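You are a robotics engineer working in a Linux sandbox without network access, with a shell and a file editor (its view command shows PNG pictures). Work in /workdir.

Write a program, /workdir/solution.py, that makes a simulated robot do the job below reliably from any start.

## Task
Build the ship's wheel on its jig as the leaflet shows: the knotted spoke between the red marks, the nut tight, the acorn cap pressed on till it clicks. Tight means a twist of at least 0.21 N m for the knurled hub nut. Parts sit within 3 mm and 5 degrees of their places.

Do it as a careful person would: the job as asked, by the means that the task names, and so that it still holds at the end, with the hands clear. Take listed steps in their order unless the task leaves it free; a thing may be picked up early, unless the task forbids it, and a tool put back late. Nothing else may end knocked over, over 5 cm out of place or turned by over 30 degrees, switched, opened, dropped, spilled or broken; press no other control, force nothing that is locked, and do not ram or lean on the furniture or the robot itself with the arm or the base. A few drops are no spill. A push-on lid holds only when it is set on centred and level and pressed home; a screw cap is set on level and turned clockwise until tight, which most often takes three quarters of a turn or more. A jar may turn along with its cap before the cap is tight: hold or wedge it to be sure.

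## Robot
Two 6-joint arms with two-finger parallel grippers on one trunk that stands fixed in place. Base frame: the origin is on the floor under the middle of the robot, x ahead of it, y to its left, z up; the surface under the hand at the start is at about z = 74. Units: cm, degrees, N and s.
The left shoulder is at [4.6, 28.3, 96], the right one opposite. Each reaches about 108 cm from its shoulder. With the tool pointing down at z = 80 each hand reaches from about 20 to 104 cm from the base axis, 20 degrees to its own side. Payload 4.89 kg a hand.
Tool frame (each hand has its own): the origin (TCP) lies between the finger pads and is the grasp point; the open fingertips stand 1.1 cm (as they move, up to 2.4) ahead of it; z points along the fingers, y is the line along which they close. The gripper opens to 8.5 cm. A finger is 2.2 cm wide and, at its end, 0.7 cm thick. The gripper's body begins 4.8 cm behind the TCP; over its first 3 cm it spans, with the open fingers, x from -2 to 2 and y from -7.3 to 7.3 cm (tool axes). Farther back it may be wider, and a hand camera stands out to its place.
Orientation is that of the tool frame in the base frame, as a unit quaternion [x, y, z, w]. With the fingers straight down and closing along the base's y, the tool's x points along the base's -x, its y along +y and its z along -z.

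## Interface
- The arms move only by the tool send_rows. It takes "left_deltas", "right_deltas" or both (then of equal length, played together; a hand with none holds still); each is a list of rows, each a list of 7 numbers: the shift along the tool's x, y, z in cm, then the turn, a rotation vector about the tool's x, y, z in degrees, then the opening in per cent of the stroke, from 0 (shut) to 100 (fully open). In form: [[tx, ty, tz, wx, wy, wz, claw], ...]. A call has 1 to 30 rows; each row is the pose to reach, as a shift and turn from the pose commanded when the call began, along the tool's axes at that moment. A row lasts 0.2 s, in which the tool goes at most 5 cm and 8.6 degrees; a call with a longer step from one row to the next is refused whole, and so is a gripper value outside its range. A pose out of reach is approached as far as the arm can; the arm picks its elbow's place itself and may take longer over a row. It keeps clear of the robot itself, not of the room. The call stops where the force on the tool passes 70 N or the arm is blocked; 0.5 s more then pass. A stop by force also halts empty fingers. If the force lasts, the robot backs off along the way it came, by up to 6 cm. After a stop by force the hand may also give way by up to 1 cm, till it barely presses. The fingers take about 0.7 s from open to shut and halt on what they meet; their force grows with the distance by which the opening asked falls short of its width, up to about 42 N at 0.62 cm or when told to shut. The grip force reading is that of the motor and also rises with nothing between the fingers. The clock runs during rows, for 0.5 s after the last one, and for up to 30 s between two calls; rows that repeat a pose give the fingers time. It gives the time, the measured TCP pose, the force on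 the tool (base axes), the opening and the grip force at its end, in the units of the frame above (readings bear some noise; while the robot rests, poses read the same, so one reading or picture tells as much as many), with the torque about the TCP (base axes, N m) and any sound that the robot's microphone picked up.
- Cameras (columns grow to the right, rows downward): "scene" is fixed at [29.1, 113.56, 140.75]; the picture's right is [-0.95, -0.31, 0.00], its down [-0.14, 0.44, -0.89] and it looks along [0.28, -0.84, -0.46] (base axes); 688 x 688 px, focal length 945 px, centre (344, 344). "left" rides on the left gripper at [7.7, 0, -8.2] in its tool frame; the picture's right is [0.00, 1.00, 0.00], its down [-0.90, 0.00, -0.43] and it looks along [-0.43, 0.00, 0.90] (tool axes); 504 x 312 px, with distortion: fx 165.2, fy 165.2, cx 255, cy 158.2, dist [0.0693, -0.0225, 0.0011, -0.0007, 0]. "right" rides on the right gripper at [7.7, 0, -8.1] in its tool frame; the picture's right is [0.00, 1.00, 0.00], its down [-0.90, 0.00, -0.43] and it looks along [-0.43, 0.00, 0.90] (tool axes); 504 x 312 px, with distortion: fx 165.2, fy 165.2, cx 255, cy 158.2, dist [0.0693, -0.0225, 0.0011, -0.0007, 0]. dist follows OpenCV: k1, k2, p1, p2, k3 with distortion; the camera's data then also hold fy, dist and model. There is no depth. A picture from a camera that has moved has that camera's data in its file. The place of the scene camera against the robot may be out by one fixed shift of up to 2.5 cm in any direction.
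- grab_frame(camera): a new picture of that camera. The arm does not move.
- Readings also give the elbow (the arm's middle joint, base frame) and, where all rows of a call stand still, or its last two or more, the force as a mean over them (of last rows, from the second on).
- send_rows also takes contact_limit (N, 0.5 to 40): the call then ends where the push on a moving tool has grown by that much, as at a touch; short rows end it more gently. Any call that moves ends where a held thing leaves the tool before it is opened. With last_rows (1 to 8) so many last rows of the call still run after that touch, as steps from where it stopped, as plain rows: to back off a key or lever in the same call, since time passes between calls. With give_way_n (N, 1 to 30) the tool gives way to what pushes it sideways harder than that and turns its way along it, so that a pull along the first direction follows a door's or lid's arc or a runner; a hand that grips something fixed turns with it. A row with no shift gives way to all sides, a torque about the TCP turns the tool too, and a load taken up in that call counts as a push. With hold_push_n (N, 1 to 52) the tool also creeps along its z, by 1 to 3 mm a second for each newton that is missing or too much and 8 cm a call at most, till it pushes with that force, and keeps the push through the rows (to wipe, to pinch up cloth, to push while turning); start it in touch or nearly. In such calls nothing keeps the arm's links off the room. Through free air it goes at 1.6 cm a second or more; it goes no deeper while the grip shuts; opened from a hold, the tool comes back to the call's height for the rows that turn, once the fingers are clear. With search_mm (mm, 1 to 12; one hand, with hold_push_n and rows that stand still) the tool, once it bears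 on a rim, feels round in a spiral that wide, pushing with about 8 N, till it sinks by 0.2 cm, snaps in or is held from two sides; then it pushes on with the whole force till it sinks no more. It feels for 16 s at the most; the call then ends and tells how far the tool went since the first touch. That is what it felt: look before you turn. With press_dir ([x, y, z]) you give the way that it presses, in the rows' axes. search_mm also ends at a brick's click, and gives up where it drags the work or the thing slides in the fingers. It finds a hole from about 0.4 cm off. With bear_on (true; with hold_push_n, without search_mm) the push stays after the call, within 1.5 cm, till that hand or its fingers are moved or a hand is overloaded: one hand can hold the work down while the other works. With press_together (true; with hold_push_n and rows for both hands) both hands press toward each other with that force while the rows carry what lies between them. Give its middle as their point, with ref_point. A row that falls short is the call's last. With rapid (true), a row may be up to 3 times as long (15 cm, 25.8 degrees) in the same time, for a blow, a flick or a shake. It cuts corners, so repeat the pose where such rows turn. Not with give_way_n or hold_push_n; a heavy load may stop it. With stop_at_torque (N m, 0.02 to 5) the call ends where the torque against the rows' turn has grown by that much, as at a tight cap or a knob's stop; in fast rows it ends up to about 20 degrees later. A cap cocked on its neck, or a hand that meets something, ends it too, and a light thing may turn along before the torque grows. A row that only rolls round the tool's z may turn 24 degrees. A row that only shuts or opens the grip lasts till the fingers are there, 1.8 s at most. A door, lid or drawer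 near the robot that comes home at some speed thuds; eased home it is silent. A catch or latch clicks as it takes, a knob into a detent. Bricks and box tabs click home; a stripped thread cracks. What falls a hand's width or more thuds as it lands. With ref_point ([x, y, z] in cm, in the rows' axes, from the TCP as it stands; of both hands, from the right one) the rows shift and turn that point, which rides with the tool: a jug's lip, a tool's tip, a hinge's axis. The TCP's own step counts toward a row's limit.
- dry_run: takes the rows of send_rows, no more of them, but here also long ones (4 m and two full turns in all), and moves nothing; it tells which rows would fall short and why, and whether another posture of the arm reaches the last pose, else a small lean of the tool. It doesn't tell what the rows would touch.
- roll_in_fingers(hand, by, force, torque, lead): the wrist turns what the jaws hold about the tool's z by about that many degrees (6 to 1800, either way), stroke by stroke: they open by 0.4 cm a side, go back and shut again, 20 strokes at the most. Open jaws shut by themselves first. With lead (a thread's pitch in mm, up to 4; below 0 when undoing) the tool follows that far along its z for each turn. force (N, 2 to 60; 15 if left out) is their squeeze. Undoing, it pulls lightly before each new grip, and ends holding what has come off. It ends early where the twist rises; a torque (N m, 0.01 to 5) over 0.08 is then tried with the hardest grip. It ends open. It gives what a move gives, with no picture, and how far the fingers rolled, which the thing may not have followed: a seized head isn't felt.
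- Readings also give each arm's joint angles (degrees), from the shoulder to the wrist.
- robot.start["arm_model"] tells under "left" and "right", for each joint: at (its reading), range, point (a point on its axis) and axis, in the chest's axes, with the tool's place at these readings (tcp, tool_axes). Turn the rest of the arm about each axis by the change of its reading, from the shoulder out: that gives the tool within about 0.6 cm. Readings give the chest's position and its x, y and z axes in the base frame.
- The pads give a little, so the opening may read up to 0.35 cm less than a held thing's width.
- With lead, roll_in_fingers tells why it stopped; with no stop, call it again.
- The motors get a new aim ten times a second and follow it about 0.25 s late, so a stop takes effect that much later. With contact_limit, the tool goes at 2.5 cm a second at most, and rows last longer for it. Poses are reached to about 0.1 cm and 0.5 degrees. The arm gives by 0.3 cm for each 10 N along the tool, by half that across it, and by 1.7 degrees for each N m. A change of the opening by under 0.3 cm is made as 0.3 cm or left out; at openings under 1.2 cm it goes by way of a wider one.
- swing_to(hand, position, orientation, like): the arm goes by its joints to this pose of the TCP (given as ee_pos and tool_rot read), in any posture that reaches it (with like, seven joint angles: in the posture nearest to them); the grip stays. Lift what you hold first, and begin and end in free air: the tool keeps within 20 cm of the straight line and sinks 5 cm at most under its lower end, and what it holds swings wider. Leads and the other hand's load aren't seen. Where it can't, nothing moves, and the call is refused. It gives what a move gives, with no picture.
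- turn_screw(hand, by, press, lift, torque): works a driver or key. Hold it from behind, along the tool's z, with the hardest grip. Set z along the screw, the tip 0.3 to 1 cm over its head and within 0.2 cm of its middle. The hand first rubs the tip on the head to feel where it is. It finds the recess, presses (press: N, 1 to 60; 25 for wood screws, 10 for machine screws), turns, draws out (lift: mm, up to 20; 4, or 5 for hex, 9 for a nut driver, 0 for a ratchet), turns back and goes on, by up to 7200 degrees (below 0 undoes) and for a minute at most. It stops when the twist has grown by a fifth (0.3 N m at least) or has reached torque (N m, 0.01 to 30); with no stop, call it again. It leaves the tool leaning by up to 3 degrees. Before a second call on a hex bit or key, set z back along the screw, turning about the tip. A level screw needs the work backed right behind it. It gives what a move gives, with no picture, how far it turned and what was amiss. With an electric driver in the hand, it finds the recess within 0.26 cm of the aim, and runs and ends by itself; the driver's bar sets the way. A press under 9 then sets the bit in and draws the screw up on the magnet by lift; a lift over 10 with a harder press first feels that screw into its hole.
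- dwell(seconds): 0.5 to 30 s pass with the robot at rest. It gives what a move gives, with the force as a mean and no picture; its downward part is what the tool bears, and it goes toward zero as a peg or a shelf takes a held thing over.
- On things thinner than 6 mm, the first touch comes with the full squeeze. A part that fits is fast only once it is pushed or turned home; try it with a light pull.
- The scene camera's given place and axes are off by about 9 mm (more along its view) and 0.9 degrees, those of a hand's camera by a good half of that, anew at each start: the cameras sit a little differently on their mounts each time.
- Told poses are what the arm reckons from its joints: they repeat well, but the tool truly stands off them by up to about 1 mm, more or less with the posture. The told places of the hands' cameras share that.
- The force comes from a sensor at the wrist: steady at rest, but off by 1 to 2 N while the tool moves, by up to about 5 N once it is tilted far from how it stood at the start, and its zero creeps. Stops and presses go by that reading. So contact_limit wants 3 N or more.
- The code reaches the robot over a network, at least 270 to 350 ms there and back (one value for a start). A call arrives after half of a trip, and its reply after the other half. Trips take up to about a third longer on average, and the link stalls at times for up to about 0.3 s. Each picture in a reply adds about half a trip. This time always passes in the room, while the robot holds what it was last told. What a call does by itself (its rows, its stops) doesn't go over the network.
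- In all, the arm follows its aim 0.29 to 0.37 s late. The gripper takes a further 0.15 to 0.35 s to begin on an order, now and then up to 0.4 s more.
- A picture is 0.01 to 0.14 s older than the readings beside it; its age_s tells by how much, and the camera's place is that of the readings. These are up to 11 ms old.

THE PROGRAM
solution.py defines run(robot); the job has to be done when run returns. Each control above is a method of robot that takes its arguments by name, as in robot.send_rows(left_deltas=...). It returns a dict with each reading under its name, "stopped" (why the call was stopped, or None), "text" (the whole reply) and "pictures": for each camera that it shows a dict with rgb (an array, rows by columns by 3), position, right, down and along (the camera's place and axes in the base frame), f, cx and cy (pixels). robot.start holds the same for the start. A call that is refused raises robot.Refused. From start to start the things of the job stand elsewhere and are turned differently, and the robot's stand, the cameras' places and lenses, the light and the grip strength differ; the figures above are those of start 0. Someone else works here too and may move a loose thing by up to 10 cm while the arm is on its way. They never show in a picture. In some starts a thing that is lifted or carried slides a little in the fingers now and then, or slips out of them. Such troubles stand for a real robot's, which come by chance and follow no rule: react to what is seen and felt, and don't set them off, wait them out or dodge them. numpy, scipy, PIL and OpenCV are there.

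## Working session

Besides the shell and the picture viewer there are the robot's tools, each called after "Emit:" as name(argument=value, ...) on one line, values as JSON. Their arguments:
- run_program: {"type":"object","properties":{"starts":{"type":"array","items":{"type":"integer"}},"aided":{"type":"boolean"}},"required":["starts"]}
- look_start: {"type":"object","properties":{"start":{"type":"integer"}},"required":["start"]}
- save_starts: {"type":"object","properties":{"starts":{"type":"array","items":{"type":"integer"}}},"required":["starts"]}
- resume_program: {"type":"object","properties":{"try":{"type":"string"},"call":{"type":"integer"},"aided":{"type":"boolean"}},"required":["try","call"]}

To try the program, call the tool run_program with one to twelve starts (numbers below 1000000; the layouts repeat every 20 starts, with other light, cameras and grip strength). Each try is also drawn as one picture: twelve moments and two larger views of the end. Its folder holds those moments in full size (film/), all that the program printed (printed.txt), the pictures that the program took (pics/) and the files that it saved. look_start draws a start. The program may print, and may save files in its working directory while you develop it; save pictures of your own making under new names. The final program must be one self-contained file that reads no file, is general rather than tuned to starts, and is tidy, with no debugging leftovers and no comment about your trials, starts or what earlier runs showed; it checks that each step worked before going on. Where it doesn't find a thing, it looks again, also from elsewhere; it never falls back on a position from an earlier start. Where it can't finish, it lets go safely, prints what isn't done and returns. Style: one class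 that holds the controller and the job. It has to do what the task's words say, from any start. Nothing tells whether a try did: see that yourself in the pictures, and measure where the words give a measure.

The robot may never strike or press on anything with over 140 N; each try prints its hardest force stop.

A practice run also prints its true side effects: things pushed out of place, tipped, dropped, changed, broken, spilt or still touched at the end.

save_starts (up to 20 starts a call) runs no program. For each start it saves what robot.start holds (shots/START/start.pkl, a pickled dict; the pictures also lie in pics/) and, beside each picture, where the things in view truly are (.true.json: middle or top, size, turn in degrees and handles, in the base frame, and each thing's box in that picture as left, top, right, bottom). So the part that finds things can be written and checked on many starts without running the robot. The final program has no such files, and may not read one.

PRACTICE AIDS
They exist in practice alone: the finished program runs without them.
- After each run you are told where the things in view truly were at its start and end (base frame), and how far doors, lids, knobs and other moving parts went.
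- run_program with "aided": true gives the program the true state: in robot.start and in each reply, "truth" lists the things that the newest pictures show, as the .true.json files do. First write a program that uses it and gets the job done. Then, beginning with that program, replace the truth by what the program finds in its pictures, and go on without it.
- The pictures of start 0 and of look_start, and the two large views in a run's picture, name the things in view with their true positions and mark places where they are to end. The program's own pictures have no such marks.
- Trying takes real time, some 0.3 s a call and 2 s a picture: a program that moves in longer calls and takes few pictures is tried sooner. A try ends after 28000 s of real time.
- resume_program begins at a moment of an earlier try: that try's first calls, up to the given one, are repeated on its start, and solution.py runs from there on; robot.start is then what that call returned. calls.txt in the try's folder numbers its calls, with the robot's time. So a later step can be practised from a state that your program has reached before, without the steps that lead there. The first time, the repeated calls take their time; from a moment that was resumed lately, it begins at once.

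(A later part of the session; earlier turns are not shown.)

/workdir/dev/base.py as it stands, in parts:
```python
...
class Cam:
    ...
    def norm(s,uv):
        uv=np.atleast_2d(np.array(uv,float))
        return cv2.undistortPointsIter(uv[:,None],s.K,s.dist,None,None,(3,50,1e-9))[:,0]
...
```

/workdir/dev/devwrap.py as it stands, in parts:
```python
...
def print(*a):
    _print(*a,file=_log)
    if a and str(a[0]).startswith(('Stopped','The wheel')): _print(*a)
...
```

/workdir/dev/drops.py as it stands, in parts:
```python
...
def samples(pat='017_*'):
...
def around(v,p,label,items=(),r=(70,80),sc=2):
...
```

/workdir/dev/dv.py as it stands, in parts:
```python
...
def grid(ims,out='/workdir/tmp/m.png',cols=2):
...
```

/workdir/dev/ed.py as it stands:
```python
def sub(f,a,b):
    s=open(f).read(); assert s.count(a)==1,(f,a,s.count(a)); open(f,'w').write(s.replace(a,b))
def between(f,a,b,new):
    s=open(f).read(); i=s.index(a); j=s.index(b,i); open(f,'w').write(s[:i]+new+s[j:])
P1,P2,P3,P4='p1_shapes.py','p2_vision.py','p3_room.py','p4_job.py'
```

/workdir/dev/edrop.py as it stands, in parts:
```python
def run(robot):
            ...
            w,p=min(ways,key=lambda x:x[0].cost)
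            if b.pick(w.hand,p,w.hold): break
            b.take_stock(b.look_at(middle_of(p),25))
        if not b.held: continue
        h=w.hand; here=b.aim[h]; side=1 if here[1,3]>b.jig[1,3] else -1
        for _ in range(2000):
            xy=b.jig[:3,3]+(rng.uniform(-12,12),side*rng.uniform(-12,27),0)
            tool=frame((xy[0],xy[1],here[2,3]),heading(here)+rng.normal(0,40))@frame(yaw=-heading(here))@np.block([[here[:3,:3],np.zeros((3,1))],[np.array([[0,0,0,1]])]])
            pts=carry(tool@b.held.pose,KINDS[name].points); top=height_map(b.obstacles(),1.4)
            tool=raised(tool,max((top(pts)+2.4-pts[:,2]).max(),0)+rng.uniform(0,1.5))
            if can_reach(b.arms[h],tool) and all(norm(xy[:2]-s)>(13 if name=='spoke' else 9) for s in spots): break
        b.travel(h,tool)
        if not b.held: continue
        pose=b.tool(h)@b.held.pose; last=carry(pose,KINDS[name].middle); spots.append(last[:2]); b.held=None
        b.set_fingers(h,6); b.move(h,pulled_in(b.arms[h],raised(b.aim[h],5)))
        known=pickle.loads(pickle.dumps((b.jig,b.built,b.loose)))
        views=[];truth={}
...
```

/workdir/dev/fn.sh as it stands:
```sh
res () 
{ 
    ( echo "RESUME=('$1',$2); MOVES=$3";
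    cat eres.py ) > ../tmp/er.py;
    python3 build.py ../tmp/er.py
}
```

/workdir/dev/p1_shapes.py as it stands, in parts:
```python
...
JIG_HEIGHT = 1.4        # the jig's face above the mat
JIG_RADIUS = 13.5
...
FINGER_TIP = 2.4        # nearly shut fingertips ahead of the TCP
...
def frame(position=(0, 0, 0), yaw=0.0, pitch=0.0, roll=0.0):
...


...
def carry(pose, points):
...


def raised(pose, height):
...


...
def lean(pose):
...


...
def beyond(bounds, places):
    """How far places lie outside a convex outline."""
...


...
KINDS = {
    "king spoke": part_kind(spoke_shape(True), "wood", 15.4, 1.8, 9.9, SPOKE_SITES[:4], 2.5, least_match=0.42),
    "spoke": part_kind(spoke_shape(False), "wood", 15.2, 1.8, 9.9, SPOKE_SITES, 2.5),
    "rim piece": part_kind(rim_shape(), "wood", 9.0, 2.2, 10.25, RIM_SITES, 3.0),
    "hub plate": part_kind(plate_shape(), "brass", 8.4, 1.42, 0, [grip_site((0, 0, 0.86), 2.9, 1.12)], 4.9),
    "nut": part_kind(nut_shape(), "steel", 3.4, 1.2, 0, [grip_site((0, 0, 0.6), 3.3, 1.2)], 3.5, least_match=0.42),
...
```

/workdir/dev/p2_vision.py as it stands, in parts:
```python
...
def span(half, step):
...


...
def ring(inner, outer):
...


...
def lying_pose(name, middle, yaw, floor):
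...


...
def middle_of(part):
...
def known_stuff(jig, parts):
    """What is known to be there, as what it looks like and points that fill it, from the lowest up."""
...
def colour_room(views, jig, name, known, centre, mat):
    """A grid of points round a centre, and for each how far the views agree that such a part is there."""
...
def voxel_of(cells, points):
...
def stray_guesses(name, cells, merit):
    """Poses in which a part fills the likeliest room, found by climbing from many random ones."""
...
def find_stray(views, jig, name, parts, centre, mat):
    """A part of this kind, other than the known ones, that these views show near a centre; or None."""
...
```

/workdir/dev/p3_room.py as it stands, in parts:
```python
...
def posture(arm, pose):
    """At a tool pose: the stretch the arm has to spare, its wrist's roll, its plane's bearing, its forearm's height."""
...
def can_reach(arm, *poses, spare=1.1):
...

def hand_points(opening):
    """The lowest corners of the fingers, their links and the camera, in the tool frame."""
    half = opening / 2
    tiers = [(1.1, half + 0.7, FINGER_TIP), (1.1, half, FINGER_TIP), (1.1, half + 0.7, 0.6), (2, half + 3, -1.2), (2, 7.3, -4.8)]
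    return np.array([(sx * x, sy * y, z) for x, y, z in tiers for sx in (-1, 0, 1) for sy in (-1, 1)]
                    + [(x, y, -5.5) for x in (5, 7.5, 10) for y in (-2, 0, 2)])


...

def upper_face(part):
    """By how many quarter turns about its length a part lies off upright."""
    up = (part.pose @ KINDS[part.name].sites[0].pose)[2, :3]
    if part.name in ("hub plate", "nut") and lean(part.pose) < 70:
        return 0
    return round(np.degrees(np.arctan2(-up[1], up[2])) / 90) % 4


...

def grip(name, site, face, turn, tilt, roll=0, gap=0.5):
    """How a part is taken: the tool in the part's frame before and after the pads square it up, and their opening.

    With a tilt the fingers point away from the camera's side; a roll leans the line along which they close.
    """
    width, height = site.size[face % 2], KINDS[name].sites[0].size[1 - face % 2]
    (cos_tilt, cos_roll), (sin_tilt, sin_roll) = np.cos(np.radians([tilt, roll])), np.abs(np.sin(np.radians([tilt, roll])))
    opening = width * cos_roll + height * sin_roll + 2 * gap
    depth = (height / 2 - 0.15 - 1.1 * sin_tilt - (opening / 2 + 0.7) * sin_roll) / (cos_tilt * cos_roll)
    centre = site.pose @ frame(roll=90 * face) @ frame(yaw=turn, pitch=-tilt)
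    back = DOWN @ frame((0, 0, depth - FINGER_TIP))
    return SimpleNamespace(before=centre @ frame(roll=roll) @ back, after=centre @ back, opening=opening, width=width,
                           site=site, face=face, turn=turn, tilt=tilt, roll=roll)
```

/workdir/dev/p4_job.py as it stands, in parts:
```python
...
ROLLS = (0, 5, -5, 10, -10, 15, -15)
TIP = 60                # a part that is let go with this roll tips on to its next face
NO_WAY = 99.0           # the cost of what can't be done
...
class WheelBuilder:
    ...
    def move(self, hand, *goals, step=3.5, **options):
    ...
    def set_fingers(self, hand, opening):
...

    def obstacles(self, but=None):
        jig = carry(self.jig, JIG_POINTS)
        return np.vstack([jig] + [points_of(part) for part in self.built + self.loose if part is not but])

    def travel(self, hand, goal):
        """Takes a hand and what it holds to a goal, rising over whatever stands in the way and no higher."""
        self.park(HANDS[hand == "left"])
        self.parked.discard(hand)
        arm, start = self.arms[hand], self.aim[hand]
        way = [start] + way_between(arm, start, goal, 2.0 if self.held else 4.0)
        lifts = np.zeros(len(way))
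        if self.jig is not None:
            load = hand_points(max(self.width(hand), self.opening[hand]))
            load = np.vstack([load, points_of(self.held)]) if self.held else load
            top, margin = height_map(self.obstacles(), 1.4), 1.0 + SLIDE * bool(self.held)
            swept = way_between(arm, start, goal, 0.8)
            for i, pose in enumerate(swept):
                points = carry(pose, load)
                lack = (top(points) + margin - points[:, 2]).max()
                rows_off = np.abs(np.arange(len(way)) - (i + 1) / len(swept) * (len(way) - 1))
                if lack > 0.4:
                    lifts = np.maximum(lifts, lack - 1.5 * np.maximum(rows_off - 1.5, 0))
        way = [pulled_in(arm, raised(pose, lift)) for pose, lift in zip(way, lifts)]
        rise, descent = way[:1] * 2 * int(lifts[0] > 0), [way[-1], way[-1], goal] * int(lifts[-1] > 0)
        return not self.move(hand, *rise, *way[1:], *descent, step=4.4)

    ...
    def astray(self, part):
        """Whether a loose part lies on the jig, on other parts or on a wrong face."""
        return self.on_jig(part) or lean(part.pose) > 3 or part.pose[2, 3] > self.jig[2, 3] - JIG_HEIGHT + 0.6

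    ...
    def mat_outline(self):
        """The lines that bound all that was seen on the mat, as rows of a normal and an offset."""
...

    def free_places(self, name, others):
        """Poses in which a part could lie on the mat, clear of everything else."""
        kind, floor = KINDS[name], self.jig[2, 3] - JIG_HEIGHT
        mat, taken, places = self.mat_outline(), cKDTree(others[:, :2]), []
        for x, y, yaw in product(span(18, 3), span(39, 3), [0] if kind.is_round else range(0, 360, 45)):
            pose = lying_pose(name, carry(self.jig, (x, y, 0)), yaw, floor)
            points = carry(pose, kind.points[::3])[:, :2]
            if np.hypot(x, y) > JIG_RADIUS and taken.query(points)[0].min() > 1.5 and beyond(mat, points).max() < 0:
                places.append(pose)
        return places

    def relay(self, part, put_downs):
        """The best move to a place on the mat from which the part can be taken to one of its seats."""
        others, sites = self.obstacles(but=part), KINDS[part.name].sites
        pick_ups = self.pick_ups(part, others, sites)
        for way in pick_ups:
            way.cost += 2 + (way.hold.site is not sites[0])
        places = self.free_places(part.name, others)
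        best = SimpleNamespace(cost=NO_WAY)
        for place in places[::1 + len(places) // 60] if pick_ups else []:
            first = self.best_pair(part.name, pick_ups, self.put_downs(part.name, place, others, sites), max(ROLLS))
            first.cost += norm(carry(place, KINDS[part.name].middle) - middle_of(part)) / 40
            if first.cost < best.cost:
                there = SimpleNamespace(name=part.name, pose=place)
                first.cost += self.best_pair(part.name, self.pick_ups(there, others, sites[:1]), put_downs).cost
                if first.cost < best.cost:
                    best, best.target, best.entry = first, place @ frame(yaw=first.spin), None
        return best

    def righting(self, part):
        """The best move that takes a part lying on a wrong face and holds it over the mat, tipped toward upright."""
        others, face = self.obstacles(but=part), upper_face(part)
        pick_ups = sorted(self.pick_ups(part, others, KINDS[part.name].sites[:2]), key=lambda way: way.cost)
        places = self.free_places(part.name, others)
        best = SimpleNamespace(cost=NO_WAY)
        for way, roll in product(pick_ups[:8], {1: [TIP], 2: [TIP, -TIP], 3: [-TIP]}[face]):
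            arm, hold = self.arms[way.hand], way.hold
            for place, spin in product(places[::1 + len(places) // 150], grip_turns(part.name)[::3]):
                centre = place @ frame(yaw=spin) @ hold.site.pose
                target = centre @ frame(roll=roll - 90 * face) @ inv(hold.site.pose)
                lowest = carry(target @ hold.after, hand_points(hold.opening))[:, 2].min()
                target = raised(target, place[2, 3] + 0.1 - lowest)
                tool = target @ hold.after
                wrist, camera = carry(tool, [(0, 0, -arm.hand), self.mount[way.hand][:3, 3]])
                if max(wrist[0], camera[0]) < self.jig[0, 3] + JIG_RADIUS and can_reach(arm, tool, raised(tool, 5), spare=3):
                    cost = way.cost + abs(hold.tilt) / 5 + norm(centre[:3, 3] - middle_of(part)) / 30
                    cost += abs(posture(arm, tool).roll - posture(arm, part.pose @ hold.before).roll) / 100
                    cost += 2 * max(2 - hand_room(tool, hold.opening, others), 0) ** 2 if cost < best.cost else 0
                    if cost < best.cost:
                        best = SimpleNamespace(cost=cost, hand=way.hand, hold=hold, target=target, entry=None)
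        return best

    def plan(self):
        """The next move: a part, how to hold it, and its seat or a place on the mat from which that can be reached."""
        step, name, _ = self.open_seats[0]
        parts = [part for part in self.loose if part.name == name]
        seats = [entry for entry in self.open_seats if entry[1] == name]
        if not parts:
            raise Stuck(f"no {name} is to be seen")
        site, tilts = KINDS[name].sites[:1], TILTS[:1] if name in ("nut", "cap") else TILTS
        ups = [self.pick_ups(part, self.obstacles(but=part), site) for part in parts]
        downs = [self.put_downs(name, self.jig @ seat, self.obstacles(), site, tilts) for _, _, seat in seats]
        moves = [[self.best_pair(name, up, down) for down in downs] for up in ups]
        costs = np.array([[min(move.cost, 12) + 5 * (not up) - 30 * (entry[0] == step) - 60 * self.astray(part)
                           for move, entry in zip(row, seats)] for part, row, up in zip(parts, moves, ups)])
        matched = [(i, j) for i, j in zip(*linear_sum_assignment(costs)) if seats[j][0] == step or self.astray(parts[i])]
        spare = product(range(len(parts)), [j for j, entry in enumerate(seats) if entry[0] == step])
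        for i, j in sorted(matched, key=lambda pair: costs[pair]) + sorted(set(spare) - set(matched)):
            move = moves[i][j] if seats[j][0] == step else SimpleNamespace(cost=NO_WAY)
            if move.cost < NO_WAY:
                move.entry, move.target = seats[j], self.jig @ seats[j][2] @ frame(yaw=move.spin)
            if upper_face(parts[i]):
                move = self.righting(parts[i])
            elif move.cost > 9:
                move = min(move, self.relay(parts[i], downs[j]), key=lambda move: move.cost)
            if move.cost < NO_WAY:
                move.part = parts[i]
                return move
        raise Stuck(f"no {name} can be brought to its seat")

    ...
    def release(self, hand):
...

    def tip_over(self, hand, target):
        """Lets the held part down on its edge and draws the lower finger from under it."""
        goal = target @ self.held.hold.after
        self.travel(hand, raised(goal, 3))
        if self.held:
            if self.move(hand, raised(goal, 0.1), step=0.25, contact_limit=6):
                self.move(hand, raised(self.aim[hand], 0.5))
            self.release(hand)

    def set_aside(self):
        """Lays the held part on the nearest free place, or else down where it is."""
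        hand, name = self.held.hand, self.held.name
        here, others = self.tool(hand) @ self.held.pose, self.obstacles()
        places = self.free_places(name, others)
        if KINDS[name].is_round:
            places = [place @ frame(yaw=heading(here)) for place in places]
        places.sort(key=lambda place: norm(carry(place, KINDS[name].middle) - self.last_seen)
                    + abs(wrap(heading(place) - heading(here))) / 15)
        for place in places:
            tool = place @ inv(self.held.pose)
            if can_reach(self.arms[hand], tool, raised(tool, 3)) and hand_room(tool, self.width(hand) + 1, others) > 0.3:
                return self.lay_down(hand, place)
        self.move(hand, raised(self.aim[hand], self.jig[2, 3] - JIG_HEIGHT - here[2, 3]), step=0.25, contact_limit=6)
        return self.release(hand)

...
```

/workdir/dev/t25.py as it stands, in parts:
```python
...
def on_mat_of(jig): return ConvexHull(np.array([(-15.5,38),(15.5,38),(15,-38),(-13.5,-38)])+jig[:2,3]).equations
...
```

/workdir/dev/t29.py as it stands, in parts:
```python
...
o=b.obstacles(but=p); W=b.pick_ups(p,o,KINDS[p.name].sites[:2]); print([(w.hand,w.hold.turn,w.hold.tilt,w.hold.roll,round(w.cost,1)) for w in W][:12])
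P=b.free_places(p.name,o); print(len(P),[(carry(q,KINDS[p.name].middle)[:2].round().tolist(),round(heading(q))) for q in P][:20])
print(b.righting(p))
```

```bash
cd /workdir/dev && cp -r /workdir/dev /workdir/tmp/dev_bak3 && cat > /tmp/e.py <<'E'
from ed import *
between(P3,'def hand_points(opening):','def upper_face(part):','''def hand_tiers(opening):
    """The hand as a stack of boxes that widen toward the wrist: half their size along x and y, and their end along z."""
    half = opening / 2
    return [(1.1, half + 0.75, FINGER_TIP), (1.1, half + 1.3, 1.8), (1.3, half + 1.6, 0.2), (2, half + 2.8, -1.6), (2, 7.3, -4.8)]


def hand_points(opening):
    """The lowest corners of the fingers, their links and the camera, in the tool frame."""
    tiers = hand_tiers(opening) + [(1.1, opening / 2, FINGER_TIP)]
    return np.array([(sx * x, sy * y, z) for x, y, z in tiers for sx in (-1, 0, 1) for sy in (-1, 1)]
                    + [(x, y, -5.5) for x in (5, 7.5, 10) for y in (-2, 0, 2)])


def hand_room(tool, opening, points):
    """How far the nearest of these points is from the hand, the space between its fingers included."""
    x, y, z = carry(inv(tool), points).T
    gaps = [np.maximum(np.maximum(np.abs(x) - a, np.abs(y) - b), z - c).min()
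            for a, b, c in hand_tiers(opening) + [(3.8, 3.8, -4.8)]]
    return min(*gaps, np.sqrt((x - 7.7) ** 2 + y ** 2 + (z + 8.2) ** 2).min() - 3)


def height_map(points, floor, margin):
    """A function that gives the top of what stands within a margin of each place."""
    origin = points[:, :2].min(0) - 2 * margin
    cells = ((points[:, :2] - origin) / 0.4).astype(int)
    tops = np.full(cells.max(0) + int(5 * margin) + 2, floor, np.float32)
    np.maximum.at(tops, tuple(cells.T), points[:, 2])
    tops = cv2.dilate(tops, np.uint8(ring(0, margin / 2)))

    def top(places):
        index = np.clip(((places[..., :2] - origin) / 0.4).astype(int), 0, np.array(tops.shape) - 1)
        return tops[index[..., 0], index[..., 1]]

    return top


''')
sub(P3,'''    centre = site.pose @ frame(roll=90 * face)''','''    if face:    # held by its upper half, it can be stood on its edge
        depth = min(depth, 0.35 if KINDS[name].is_round else 0.1)
    centre = site.pose @ frame(roll=90 * face)''')
sub(P3,'TIP = 60                # a part that is let go with this roll tips on to its next face','TIP = 40                # from this roll on, a finger can draw a part over on to its next face') if 'TIP = 60' in open(P3).read() else sub(P4,'TIP = 60                # a part that is let go with this roll tips on to its next face','TIP = 40                # from this roll on, a finger can draw a part over on to its next face')
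s=open(P4).read()
s=s.replace("self.jig[2, 3] - JIG_HEIGHT","self.floor()")
open(P4,'w').write(s)
sub(P4,'''    def obstacles(self, but=None):''','''    def floor(self):
        return self.jig[2, 3] - JIG_HEIGHT

    def obstacles(self, but=None):''')
sub(P4,"height_map(self.obstacles(), 1.4)","height_map(self.obstacles(), self.floor(), 1.4)")
between(P4,'    def free_places(self, name, others):','    def relay(self, part, put_downs):','''    def free_places(self, name, others, most):
        """Poses in which a part could lie on the mat, clear of everything else; so many of them at most."""
        kind, top, places = KINDS[name], height_map(others, self.floor(), 1.4), []
        spots = carry(self.jig, list(product(span(18, 1.5), span(39, 1.5), [0])))
        spots = spots[norm(spots - self.jig[:3, 3], axis=1) > JIG_RADIUS, :2]
        for yaw in [0] if kind.is_round else range(0, 360, 30):
            points = carry(lying_pose(name, (0, 0), yaw, 0), kind.points[::3])[:, :2] + spots[:, None]
            free = (top(points).max(1) < self.floor() + 0.3) & (beyond(self.mat_outline(), points).max(1) < 0.5)
            places += [lying_pose(name, spot, yaw, self.floor()) for spot in spots[free]]
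        return [places[i] for i in np.random.default_rng(0).permutation(len(places))[:most]]

''')
sub(P4,'''        places = self.free_places(part.name, others)
        best = SimpleNamespace(cost=NO_WAY)
        for place in places[::1 + len(places) // 60] if pick_ups else []:''','''        best = SimpleNamespace(cost=NO_WAY)
        for place in self.free_places(part.name, others, 60) if pick_ups else []:''')
between(P4,'    def righting(self, part):','    def plan(self):','''    def righting(self, part):
        """The best move that takes a part lying on a wrong face and stands it on its edge, tipped toward upright."""
        kind, others, face = KINDS[part.name], self.obstacles(but=part), upper_face(part)
        pick_ups = sorted(self.pick_ups(part, others, kind.sites[:2]), key=lambda way: way.cost)
        places = self.free_places(part.name, others, 150)
        best = SimpleNamespace(cost=NO_WAY)
        for way, roll in product(pick_ups[:8], {1: [TIP], 2: [TIP, -TIP], 3: [-TIP]}[face]):
            arm, hold = self.arms[way.hand], way.hold
            for place, spin in product(places, range(0, 360, 90) if kind.is_round else [0]):
                centre = place @ frame(yaw=spin) @ hold.site.pose
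                target = centre @ frame((0, 0.5 * np.sign(roll), 0), roll=roll - 90 * face) @ inv(hold.site.pose)
                lowest = carry(target, np.vstack([kind.points, carry(hold.after, hand_points(hold.width + 0.5))]))[:, 2].min()
                target = raised(target, self.floor() - lowest)
                tool = target @ hold.after
                wrist, camera = carry(tool, [(0, 0, -arm.hand), self.mount[way.hand][:3, 3]])
                if max(wrist[0], camera[0]) < self.jig[0, 3] + JIG_RADIUS and can_reach(arm, tool, raised(tool, 5), spare=3):
                    cost = way.cost + abs(hold.tilt) / 5 + norm(centre[:3, 3] - middle_of(part)) / 30
                    cost += abs(posture(arm, tool).roll - posture(arm, part.pose @ hold.before).roll) / 100
                    if cost < best.cost:
                        room = min(hand_room(pose, hold.opening, others) for pose in (tool, drawn_over(tool)))
                        cost += 3 * max(1.5 - room, 0) ** 2 + NO_WAY * (room < 0)
                    if cost < best.cost:
                        best = SimpleNamespace(cost=cost, hand=way.hand, hold=hold, target=target, entry=None)
        return best

''')
between(P4,'    def tip_over(self, hand, target):','    def set_aside(self):','''    def tip_over(self, hand, target):
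        """Stands the held part on its edge, loosens the grip, and draws the part over with the upper finger."""
        goal, width = target @ self.held.hold.after, self.held.hold.width
        self.travel(hand, raised(goal, 2.5))
        if self.held:
            if self.move(hand, raised(goal, 0.05), step=0.25, contact_limit=5):
                self.move(hand, raised(self.aim[hand], 0.3))
            self.held = None
            self.set_fingers(hand, width + 0.5)
            self.move(hand, drawn_over(self.aim[hand]), step=0.3, contact_limit=8)
            self.release(hand)

''')
sub(P4,"places = self.free_places(name, others)\n","places = self.free_places(name, others, 400)\n")
sub(P3,'''def grip(name, site''','''def drawn_over(tool):
    """A leaning tool's pose after it has moved on to the side that it leans to, and a little upward."""
    side = -tool[:2, 1] * tool[2, 1]
    return frame((*(3.0 * side / norm(side)), 1.1)) @ tool


def grip(name, site''')
E
PYTHONPATH=. python3 /tmp/e.py && sed -i 's/b.free_places(p.name,o)/b.free_places(p.name,o,999)/' t29.py && sed -i 's/height_map(b.obstacles(),1.4)/height_map(b.obstacles(),b.floor(),1.4)/' edrop.py && time python3 t29.py | cut -c1-1500; cat drops.py r25.sh t25.py
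```

```text
('king spoke', array([ 71.88, -33.98,  75.97]), np.float64(92.05478129224032), 0.7397000599255122, 3)
[('right', 0, 0, 0, np.float64(1.7)), ('right', 0, 8, 0, np.float64(2.5)), ('right', 0, -8, 0, np.float64(2.5)), ('right', 0, 15, 0, np.float64(3.2)), ('right', 0, -15, 0, np.float64(3.2)), ('right', 0, 22, 0, np.float64(3.9)), ('right', 0, -22, 0, np.float64(3.8)), ('right', 0, 30, 0, np.float64(4.7)), ('right', 0, -30, 0, np.float64(4.6)), ('right', 0, 38, -10, np.float64(8.9)), ('right', 0, -38, -5, np.float64(7.1)), ('right', 180, 0, 0, np.float64(1.7))]
32 [([87.0, 15.0], 0), ([96.0, 9.0], 120), ([96.0, 9.0], -60), ([73.0, -32.0], -90), ([75.0, -32.0], 90), ([89.0, 15.0], 0), ([93.0, 10.0], -30), ([87.0, 12.0], 180), ([75.0, -33.0], -90), ([93.0, 15.0], 0), ([87.0, 15.0], 180), ([89.0, 12.0], -30), ([89.0, 13.0], 0), ([95.0, 9.0], -30), ([75.0, -35.0], 90), ([87.0, 12.0], 0), ([89.0, 15.0], 180), ([90.0, 12.0], 150), ([73.0, -33.0], -90), ([92.0, 12.0], 150)]
namespace(cost=np.float64(3.4874546265494475), hand='right', hold=namespace(before=array([[ 1. , -0. , -0. ,  9.5],
       [-0. ,  0. , -1. ,  2.3],
       [ 0. ,  1. ,  0. ,  0.9],
       [ 0. ,  0. ,  0. ,  1. ]]), after=array([[ 1. , -0. , -0. ,  9.5],
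       [-0. ,  0. , -1. ,  2.3],
       [ 0. ,  1. ,  0. ,  0.9],
       [ 0. ,  0. ,  0. ,  1. ]]), opening=np.float64(2.8), width=1.8, site=namespace(pose=array([[ 1. ,  0. ,  0. ,  9.5],
       [ 0. ,  1. ,  0. ,  0. ],
       [-0. ,  0. ,  1. ,  0.9],
       [ 0. ,  0. ,  0. ,  1. ]]), size=(2.0, 1.8)), face=3, turn=180, tilt=0, roll=0), target=array([[  0.  ,  -0.64,   0.77,  73.26],
       [  1.  ,   0.  ,  -0.  , -41.78],
       [  0.  ,   0.77,   0.64,  75.91],
       [  0.  ,   0.  ,   0.  ,   1.  ]]), entry=None)
from dv import *
NM={'knotted king spoke':'king spoke','turned wheel spoke':'spoke','curved rim piece':'rim piece','brass hub plate':'hub plate'}
def samples(pat='017_*'):
    out=[]
    for d in sorted(glob.glob('/workdir/runs/'+pat)):
        if not os.path.exists(d+'/drops.pkl'): continue
        for k,s in enumerate(pickle.load(open(d+'/drops.pkl','rb'))):
            s=SimpleNamespace(**s); s.id=f'{d[-4:]}.{k}'; s.jig,s.built,s.loose=s.known
            for v in s.views: v.rgb=v.rgb.astype(np.float32); v.channels=edge_channels(v.rgb)
            known=[middle_of(p) for p in s.built+s.loose if not hasattr(p,'fake')]
            c=[t for t in s.truth if NM.get(t['name'])==s.name and min(norm(k-t['centre']) for k in known)>.6]
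            s.true=min(c,key=lambda t:norm(s.last[:2]-t['centre'][:2])) if c else None
            out.append(s)
    return out
def around(v,p,label,items=(),r=(70,80),sc=2):
    u=project(v,np.array([p]))[0].astype(int); u=np.clip(u,(r[1],r[0]),(504-r[1],312-r[0]))
    return crop(v,label,(u[1]-r[0],u[1]+r[0],u[0]-r[1],u[0]+r[1]),sc,items)
if __name__=='__main__':
    S=samples()
    for s in S: print(s.id,s.name,s.last.round(1),s.true and (s.true['centre'],s.true.get('tilt'),'moved %.1f'%norm(s.last[:2]-s.true['centre'][:2])))
    grid([cv2.resize(around(s.views[0],np.r_[s.last[:2],77.5],s.id),None,fx=.7,fy=.7,interpolation=cv2.INTER_AREA) for s in S],cols=8)
export OMP_NUM_THREADS=1; (timeout 570 python3 t25.py 0 $@ > ../tmp/a.txt 2>&1 & timeout 570 python3 t25.py 1 $@ > ../tmp/b.txt 2>&1; wait); cat ../tmp/b.txt ../tmp/a.txt
import dv
from drops import *
def on_mat_of(jig): return ConvexHull(np.array([(-15.5,38),(15.5,38),(15,-38),(-13.5,-38)])+jig[:2,3]).equations
if __name__=='__main__':
  S=samples(); out={}; prev=[]; opt=dict(a.split('=') for a in sys.argv[2:])
  for k in ('DARK','BEHIND','POWER'):
    if k in opt: setattr(dv,k,float(opt[k]))
  VI=[int(c) for c in opt.get('V','01234')]; line=[]; t0=time.time()
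  for s in S:
    if s.id[-1]=='0': prev=[]
    if (s.id[:4] in ('3000','3001','3007','3009'))!=int(sys.argv[1]): continue
    real=[p for p in s.built+s.loose if not hasattr(p,'fake')]+prev
    f=find_stray([s.views[i] for i in VI],s.jig,s.name,real,s.last,on_mat_of(s.jig))
    if not f: line.append(s.id+' none'); continue
    P=new_part(s.name,f); 
    e=norm(middle_of(P)-s.true['centre']) if s.true else -1; dl=abs(lean(f.pose)-s.true['tilt']) if s.true else 0
    good=s.true and e<.45 and dl<8
    line.append(f'{f.match:.2f}' if good and f.match>.6 else f'\n{s.id} {s.name[:5]} m{f.match:.2f} n{f.count} err{e:.1f} lean{lean(f.pose):.0f}/{s.true and s.true.get("tilt")} z{middle_of(P)[2]:.1f} |')
    out[s.id]=P
    if e<1 and f.match>.45: prev=prev+[P]
  print(*line,f'{time.time()-t0:.0f}s')
  pickle.dump(out,open(f'/workdir/tmp/found{sys.argv[1]}.pkl','wb'))
real	0m21.881s
user	0m21.816s
sys	0m0.495s
```

```bash
cd /workdir/dev && grep -n "drawn_over\|TIP =" p3_room.py p4_job.py && . fn.sh && res 016_start2017 48 3 && tail -12 ../solution.py
```

```text
p3_room.py:109:def drawn_over(tool):
p4_job.py:7:TIP = 40                # from this roll on, a finger can draw a part over on to its next face
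p4_job.py:339:                        room = min(hand_room(pose, hold.opening, others) for pose in (tool, drawn_over(tool)))
p4_job.py:482:            self.move(hand, drawn_over(self.aim[hand]), step=0.3, contact_limit=8)
    vars(b).setdefault('mishaps', []); b.robot = Rec(robot, resume[1]); return b
_nm=WheelBuilder.next_move
def _next(self):
    save_state(self); r=_nm(self); print('MOVE', r, 'real', round(time.time()-_t0)); return r
WheelBuilder.next_move=_next
RESUME=('016_start2017',48); MOVES=3
def run(robot):
    b=make(robot,RESUME)
    try:
        for _ in range(MOVES):
            if b.open_seats: b.next_move()
    except Exception: print('Stopped',traceback.format_exc())
```

Emit:
resume_program(try="016_start2017", call=48, aided=true)

```text
start 2017: the program ran to its end; ended at 287 s after 65 calls; force stops 0; side effects: none; picture: runs/020_start2017/film.png
truly, at the start (base frame, cm): knotted king spoke middle [73.0, -35.0, 76.1], turned -90.0 degrees; turned wheel spoke middle [70.8, 25.2, 76.1], turned 90.0 degrees; turned wheel spoke middle [75.7, 25.0, 76.1], turned 90.0 degrees; turned wheel spoke middle [80.6, 25.4, 76.1], turned 90.0 degrees; turned wheel spoke middle [85.5, 25.2, 76.1], turned 90.0 degrees; turned wheel spoke middle [90.4, 25.0, 76.1], turned 90.0 degrees; turned wheel spoke middle [95.3, 25.4, 76.1], turned 90.0 degrees; turned wheel spoke middle [100.2, 25.2, 76.1], turned 90.0 degrees; curved rim piece middle [98.7, -26.5, 76.3], turned 0.0 degrees; curved rim piece middle [98.7, -38.5, 76.3], turned 0.0 degrees; curved rim piece middle [92.5, -26.5, 76.3], turned 0.0 degrees; curved rim piece middle [92.5, -38.5, 76.3], turned 0.0 degrees; curved rim piece middle [86.3, -26.5, 76.3], turned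 0.0 degrees; curved rim piece middle [86.3, -38.5, 76.3], turned 0.0 degrees; curved rim piece middle [80.1, -26.5, 76.3], turned 0.0 degrees; curved rim piece middle [80.1, -38.5, 76.3], turned 0.0 degrees
truly, at the end (base frame, cm): knotted king spoke middle [95.4, -5.0, 78.3], turned 0.0 degrees; turned wheel spoke middle [70.8, 25.2, 76.1], turned 90.0 degrees; turned wheel spoke middle [75.7, 25.0, 76.1], turned 90.0 degrees; turned wheel spoke middle [80.6, 25.4, 76.1], turned 90.0 degrees; turned wheel spoke middle [78.5, -12.0, 78.3], turned -135.0 degrees; turned wheel spoke middle [90.4, 25.0, 76.1], turned 90.0 degrees; turned wheel spoke middle [95.3, 25.4, 76.1], turned 90.0 degrees; turned wheel spoke middle [100.2, 25.2, 76.1], turned 90.0 degrees; curved rim piece middle [98.7, -26.5, 76.3], turned 0.0 degrees; curved rim piece middle [98.7, -38.5, 76.3], turned 0.0 degrees; curved rim piece middle [92.5, -26.5, 76.3], turned 0.0 degrees; curved rim piece middle [92.5, -38.5, 76.3], turned 0.0 degrees; curved rim piece middle [86.3, -26.5, 76.3], turned 0.0 degrees; curved rim piece middle [86.3, -38.5, 76.3], turned 0.0 degrees; curved rim piece middle [80.1, -26.5, 76.3], turned 0.0 degrees; curved rim piece middle [80.1, -38.5, 76.3], turned 0.0 degrees
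```

```bash
cd /workdir/dev && cut -c1-230 ../runs/020_start2017/log.txt | sed -n 1,62p
```

```text
STATE 48 open 19
  #49 send_rows r n=9  [76.69, -35.05, 88.18] F [0.3, 0.0, 0.3] M [0.01, 0.05, 0.01] w 8.48 0.1 q7 -4.9 t 117.3  
  #50 grab_frame
  #51 send_rows r n=3  [76.72, -25.06, 88.1] F [0.3, -0.5, 0.0] M [0.09, 0.04, 0.0] w 8.48 0.0 q7 2.7 t 119.6  
  #52 grab_frame
  #53 send_rows r n=5  [76.69, -45.05, 88.18] F [0.0, 0.4, 0.1] M [-0.05, 0.01, 0.02] w 8.48 0.1 q7 -12.4 t 122.4  
  #54 grab_frame
  #55 send_rows r n=4  [83.68, -35.02, 88.19] F [0.2, -0.1, 0.0] M [0.04, 0.0, 0.01] w 8.48 0.1 q7 -4.3 t 124.9  
  #56 grab_frame
  #57 send_rows r n=4  [69.6, -35.02, 88.14] F [0.5, -0.2, 0.1] M [0.04, 0.05, 0.01] w 8.48 0.1 q7 -5.4 t 127.7  
  #58 grab_frame
find_stray(king spoke) -> {name=king spoke pose=[73.94 -24.28 76.02 y84.4 l88.0] match=0.75 count=117} 4s
plan() -> {cost=3.49 hand=right hold={opening=2.80 site=9.5/-0 face=3 turn=180 tilt=0 roll=0} target=[73.26 -41.78 75.91 y90.0 l50.0] entry=None part={name=king spoke pose=[73.94 -24.28 76.02 y84.4 l88.0] match=0.75 count=117}}
  #59 send_rows r n=13  [71.75, -33.59, 81.81] F [-0.5, 0.5, 0.5] M [-0.07, -0.07, 0.02] w 2.81 0.0 q7 -87.7 t 149.8  
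  #60 grab_frame
  #61 send_rows r n=1  [71.85, -33.51, 80.36] F [-0.5, 0.6, 0.7] M [-0.08, -0.07, 0.01] w 2.81 0.1 q7 -87.5 t 151.9  
  #62 send_rows r n=6 {'contact_limit': 8} [71.81, -33.5, 78.25] F [-0.6, 0.0, 0.7] M [-0.01, -0.07, 0.01] w 2.81 0.0 q7 -87.5 t 154.1  
  #63 send_rows r n=1  [71.81, -33.5, 78.26] F [-0.5, 0.2, 0.8] M [-0.02, -0.08, -0.02] w 1.8 32.6 q7 -87.5 t 156.2  
way_out() -> [0. 0. 0.]
  #64 send_rows r n=6 {'contact_limit': 14} [71.82, -33.5, 81.27] F [-0.7, 0.6, -0.3] M [-0.1, -0.1, -0.02] w 1.8 33.2 q7 -87.6 t 158.4  
pick(right) -> True 26s
  #65 send_rows r n=21  [72.31, -32.59, 82.89] F [0.4, 0.9, 0.8] M [-0.2, 0.1, -0.05] w 1.8 32.2 q7 33.3 t 163.8  
  #66 send_rows r n=8  [72.49, -32.34, 80.75] F [-0.9, 0.1, 0.8] M [-0.06, 0.01, -0.05] w 1.8 33.0 q7 86.6 t 166.5  
  #67 send_rows r n=10 {'contact_limit': 5} [72.47, -32.28, 78.29] F [-0.8, 0.5, 0.6] M [-0.1, 0.01, -0.07] w 1.8 32.6 q7 87.0 t 169.5  
  #68 send_rows r n=1  [72.47, -32.28, 78.29] F [-0.8, 0.3, 1.1] M [-0.08, 0.0, -0.05] w 2.29 0.1 q7 87.0 t 171.1  
  #69 send_rows r n=11 {'contact_limit': 8} [69.49, -32.3, 79.33] F [-0.6, 0.1, 0.9] M [-0.04, 0.03, -0.06] w 2.29 0.2 q7 86.8 t 174.4  
  #70 send_rows r n=1  [69.5, -32.29, 79.33] F [-0.7, 0.4, 0.7] M [-0.08, -0.01, -0.08] w 2.29 0.0 q7 86.8 t 175.7  
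  #71 send_rows r n=4  [67.26, -32.26, 82.05] F [-0.6, 0.6, 0.6] M [-0.09, -0.01, -0.11] w 2.29 0.0 q7 86.7 t 177.6  
tip_over(right) -> None 28s
MOVE False real 84
STATE 71 open 19
  #72 send_rows r n=18  [77.49, -31.97, 88.17] F [0.1, 0.3, 0.1] M [-0.05, 0.01, 0.02] w 8.51 0.1 q7 -2.7 t 182.2  
  #73 grab_frame
  #74 send_rows r n=3  [77.52, -21.88, 88.13] F [0.1, -0.1, -0.2] M [0.04, -0.02, 0.0] w 8.51 0.0 q7 4.9 t 184.5  
  #75 grab_frame
  #76 send_rows r n=6  [77.53, -41.96, 88.11] F [0.2, 0.3, 0.0] M [-0.05, 0.02, 0.01] w 8.51 0.0 q7 -10.1 t 187.3  
  #77 grab_frame
  #78 send_rows r n=4  [84.48, -31.88, 88.12] F [-0.2, 0.0, -0.3] M [0.01, -0.04, 0.02] w 8.51 0.1 q7 -2.3 t 189.9  
  #79 grab_frame
  #80 send_rows r n=4  [70.52, -31.94, 88.18] F [0.2, 0.0, 0.2] M [0.02, 0.03, 0.0] w 8.51 0.1 q7 -2.8 t 192.3  
  #81 grab_frame
find_stray(king spoke) -> {name=king spoke pose=[73.03 -41.59 75.18 y90.1 l0.0] match=0.69 count=135} 8s
plan() -> {cost=3.28 hand=right hold={opening=3.00 site=9.5/-0 face=0 turn=0 tilt=15 roll=0} spin=0 entry=(0, king spoke, [0.00 0.00 0.80 y-0.0 l0.0]) target=[85.51 -4.91 77.38 y-0.1 l0.0] part={name=king spoke pose=[73.03 -41.59 
  #82 send_rows r n=16  [73.0, -33.45, 81.36] F [0.6, 1.2, 0.9] M [-0.21, 0.09, 0.03] w 3.04 0.1 q7 -99.9 t 219.0  
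  #83 grab_frame
  #84 send_rows r n=1  [72.97, -33.18, 79.92] F [0.5, 0.9, 1.1] M [-0.17, 0.06, 0.03] w 3.04 0.0 q7 -100.1 t 220.9  
  #85 send_rows r n=6 {'contact_limit': 8} [72.94, -32.65, 77.93] F [0.7, 0.8, 1.2] M [-0.17, 0.1, 0.04] w 3.04 0.1 q7 -99.6 t 223.2  
  #86 send_rows r n=1  [72.93, -32.66, 77.91] F [0.6, 0.8, 1.2] M [-0.17, 0.08, 0.03] w 2.0 32.8 q7 -99.6 t 224.9  
way_out() -> [0. 0. 0.]
  #87 send_rows r n=6 {'contact_limit': 14} [72.95, -32.59, 80.95] F [0.8, 0.9, -0.1] M [-0.13, 0.11, 0.02] w 2.0 32.7 q7 -99.5 t 227.2  
pick(right) -> True 30s
  #88 send_rows r n=21  [94.48, -4.88, 83.99] F [-0.7, 0.5, 0.5] M [-0.11, -0.06, -0.02] w 2.0 33.2 q7 15.1 t 232.6  
  #89 grab_frame
fit_held(king spoke) -> {pose=[85.57 -4.85 81.13 y-0.0 l0.3] match=0.64 count=90}
sight_jig() -> {pose=[85.64 -4.94 76.49 y-0.3 l0.1] match=0.72 count=261}
  #90 send_rows r n=1  [94.56, -5.08, 82.6] F [-0.8, 0.8, 0.3] M [-0.13, -0.09, -0.04] w 2.0 32.6 q7 15.3 t 234.7  
  #91 grab_frame
fit_held(king spoke) -> {pose=[85.70 -5.00 79.65 y-0.2 l0.3] match=0.67 count=90}
sight_jig() -> {pose=[85.61 -4.95 76.49 y-0.2 l0.1] match=0.76 count=233}
  #92 send_rows r n=1  [94.52, -5.09, 82.58] F [-0.7, 0.5, 0.3] M [-0.1, -0.06, -0.03] w 2.0 33.0 q7 15.3 t 236.9  
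line_up(right) -> [94.49 -5.11 80.16 y-0.3 l15.1] 16s
  #93 send_rows r n=19 {'contact_limit': 9} [94.46, -5.06, 80.05] F [-0.4, 1.3, 1.4] M [-0.09, -0.06, 0.0] w 2.0 32.7 q7 15.5 t 242.1 stopped in row 19 (right hand): the force on the tool changed by as mu 
```

```bash
cd /workdir/dev && bash r25.sh
```

```text
0.63 0.75 0.79 0.72 
3000.4 hub p m0.60 n135 err-1.0 lean33/None z78.0 | 0.78 3001.1 none 0.78 0.72 
3001.4 cap m0.70 n36 err-1.0 lean90/None z80.1 | 
3001.5 nut m0.68 n82 err-1.0 lean0/None z75.8 | 
3001.6 hub p m0.71 n142 err-1.0 lean0/None z75.9 | 0.75 0.70 0.73 0.80 
3007.4 cap m0.87 n37 err-1.0 lean0/None z76.3 | 0.68 0.68 0.68 0.68 0.75 108s
0.81 3004.1 none 0.82 0.81 
3004.4 cap m0.75 n34 err-1.0 lean90/None z76.1 | 
3004.5 nut m0.72 n79 err-1.0 lean41/None z76.5 | 
3004.6 hub p m0.72 n142 err-1.0 lean0/None z75.9 | 0.76 0.74 0.65 0.76 
3005.4 cap m0.64 n37 err-1.0 lean90/None z76.0 | 
3005.5 nut m0.55 n83 err-1.0 lean0/None z75.8 | 
3005.6 hub p m0.62 n142 err-1.0 lean0/None z75.9 | 0.69 0.72 0.68 0.67 0.65 
3011.5 cap m0.73 n37 err-1.0 lean0/None z76.3 | 0.76 0.74 0.73 0.77 0.70 3018.5 none 123s
```

```bash
cd /workdir/dev && cat > t31.py <<'E'
import dv
from drops import *
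from t25 import on_mat_of
S={s.id:s for s in samples('017_start300[14]')}
ims=[]
for k in ('3001.1','3004.1'):
    s=S[k]; s0=S[k[:-1]+'0']
    prev=[find_stray(s0.views,s0.jig,s0.name,[p for p in s0.built+s0.loose if not hasattr(p,'fake')],s0.last,on_mat_of(s0.jig))]
    real=[p for p in s.built+s.loose if not hasattr(p,'fake')]+prev
    print(k,s.true,s.last, middle_of(prev[0]))
    kind=KINDS[s.name]
    cells,merit=colour_room(s.views,s.jig,s.name,known_stuff(s.jig,real),s.last,on_mat_of(s.jig))
    G=stray_guesses(s.name,cells,merit)
    d=[norm(carry(g,kind.middle)-s.true['centre']) for g in G]
    sc=[merit[voxel_of(cells,carry(g,kind.telltale))].mean() for g in G]
    print(len(G),[(i,round(d[i],1),round(float(sc[i]),2),round(lean(G[i]))) for i in range(len(G)) if d[i]<2.5][:20]); print(np.round(sc[:10],2),np.round(d[:10],1))
    log=[]; f0=dv.fit
    def spy(*a,**k):
        r=f0(*a,**k); log.append(r); return r
    dv.fit=spy; r=dv.find_stray(s.views,s.jig,s.name,real,s.last,on_mat_of(s.jig)); dv.fit=f0
    for r in log[-6:]+sorted(log[:-6],key=lambda r:-r.match)[:4]: print('  ',carry(r.pose,kind.middle),round(lean(r.pose)),'m %.2f c %.2f n %d w %.2f'%(r.match,r.colour,r.count,r.worth))
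    for v in s.views[:3]:
        ims.append(around(v,s.true['centre'],k,[(kind.shape,log[-6].pose,(0,255,0))],r=(50,60),sc=4))
grid(ims,cols=3)
E
python3 t31.py
```

```text
3001.1 {'name': 'curved rim piece', 'centre': [77.8, -8.8, 80.4], 'size': [3.1, 9.0, 2.2], 'yaw': -26.0, 'tilt': 9, 'foot_top_z': [78.6, 82.1]} [78.33 -8.45 83.51] [ 64.51 -24.06  77.3 ]
100 [(0, np.float64(0.7), 0.39, 96), (1, np.float64(1.1), 0.35, 109), (2, np.float64(2.5), 0.38, 88), (3, np.float64(1.7), 0.39, 107), (4, np.float64(1.0), 0.38, 98), (5, np.float64(1.2), 0.36, 30), (6, np.float64(2.3), 0.36, 99), (7, np.float64(0.6), 0.35, 123), (8, np.float64(0.8), 0.35, 93), (9, np.float64(2.3), 0.41, 110), (10, np.float64(1.1), 0.37, 110), (11, np.float64(1.1), 0.37, 136), (12, np.float64(2.2), 0.39, 105), (13, np.float64(2.2), 0.36, 66), (14, np.float64(1.5), 0.23, 58), (15, np.float64(1.1), 0.36, 8), (16, np.float64(1.5), 0.37, 108), (17, np.float64(2.1), 0.39, 120), (18, np.float64(1.2), 0.36, 121), (20, np.float64(1.0), 0.39, 81)]
[0.39 0.35 0.38 0.39 0.38 0.36 0.36 0.35 0.35 0.41] [0.7 1.1 2.5 1.7 1.  1.2 2.3 0.6 0.8 2.3]
   [ 77.11 -10.17  80.16] 10 m 0.49 c 0.33 n 100 w 1.38
   [ 77.1  -10.17  80.16] 10 m 0.49 c 0.33 n 100 w 1.39
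   [ 77.11 -10.17  80.17] 10 m 0.48 c 0.33 n 100 w 1.38
   [77.64 -9.28 80.3 ] 10 m 0.47 c 0.34 n 103 w 1.36
   [77.71 -8.82 80.58] 8 m 0.46 c 0.33 n 101 w 1.31
   [77.35 -9.77 80.43] 6 m 0.36 c 0.35 n 102 w 1.06
   [ 77.14 -10.14  80.18] 11 m 0.48 c 0.33 n 100 w 1.36
   [ 77.14 -10.13  80.18] 11 m 0.48 c 0.33 n 101 w 1.36
   [ 77.14 -10.13  80.18] 11 m 0.47 c 0.33 n 101 w 1.35
   [77.66 -9.22 80.34] 10 m 0.46 c 0.34 n 103 w 1.34
3004.1 {'name': 'curved rim piece', 'centre': [75.3, -7.8, 80.2], 'size': [3.1, 9.0, 2.2], 'yaw': -74.0, 'tilt': 36, 'foot_top_z': [76.8, 83.6]} [73.28 -6.86 87.12] [83.27  0.21 78.07]
100 [(0, np.float64(1.3), 0.62, 133), (1, np.float64(1.7), 0.58, 95), (2, np.float64(0.9), 0.63, 52), (3, np.float64(1.3), 0.62, 99), (4, np.float64(1.2), 0.63, 46), (5, np.float64(1.4), 0.63, 77), (6, np.float64(1.2), 0.64, 56), (7, np.float64(1.4), 0.62, 75), (8, np.float64(0.8), 0.6, 105), (9, np.float64(1.2), 0.62, 113), (10, np.float64(1.6), 0.61, 54), (11, np.float64(1.4), 0.59, 116), (12, np.float64(0.9), 0.58, 108), (13, np.float64(1.1), 0.62, 137), (14, np.float64(1.2), 0.61, 86), (15, np.float64(1.0), 0.61, 67), (16, np.float64(1.8), 0.6, 59), (17, np.float64(0.8), 0.63, 74), (18, np.float64(0.7), 0.57, 91), (19, np.float64(1.2), 0.62, 141)]
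[0.62 0.58 0.63 0.62 0.63 0.63 0.64 0.62 0.6  0.62] [1.3 1.7 0.9 1.3 1.2 1.4 1.2 1.4 0.8 1.2]
   [75.94 -7.38 79.75] 36 m 0.46 c 0.51 n 101 w 1.41
   [75.93 -7.38 79.75] 36 m 0.46 c 0.51 n 101 w 1.41
   [75.94 -7.38 79.75] 36 m 0.46 c 0.51 n 102 w 1.41
   [75.96 -7.37 79.74] 36 m 0.46 c 0.51 n 102 w 1.41
   [75.98 -7.35 79.73] 36 m 0.46 c 0.50 n 102 w 1.40
   [75.99 -7.33 79.72] 145 m 0.44 c 0.47 n 81 w 1.26
   [75.92 -7.39 79.78] 35 m 0.49 c 0.51 n 100 w 1.49
   [75.92 -7.39 79.78] 35 m 0.49 c 0.51 n 100 w 1.47
   [75.93 -7.38 79.78] 35 m 0.49 c 0.51 n 100 w 1.47
   [75.92 -7.36 79.8 ] 145 m 0.46 c 0.47 n 81 w 1.30
```

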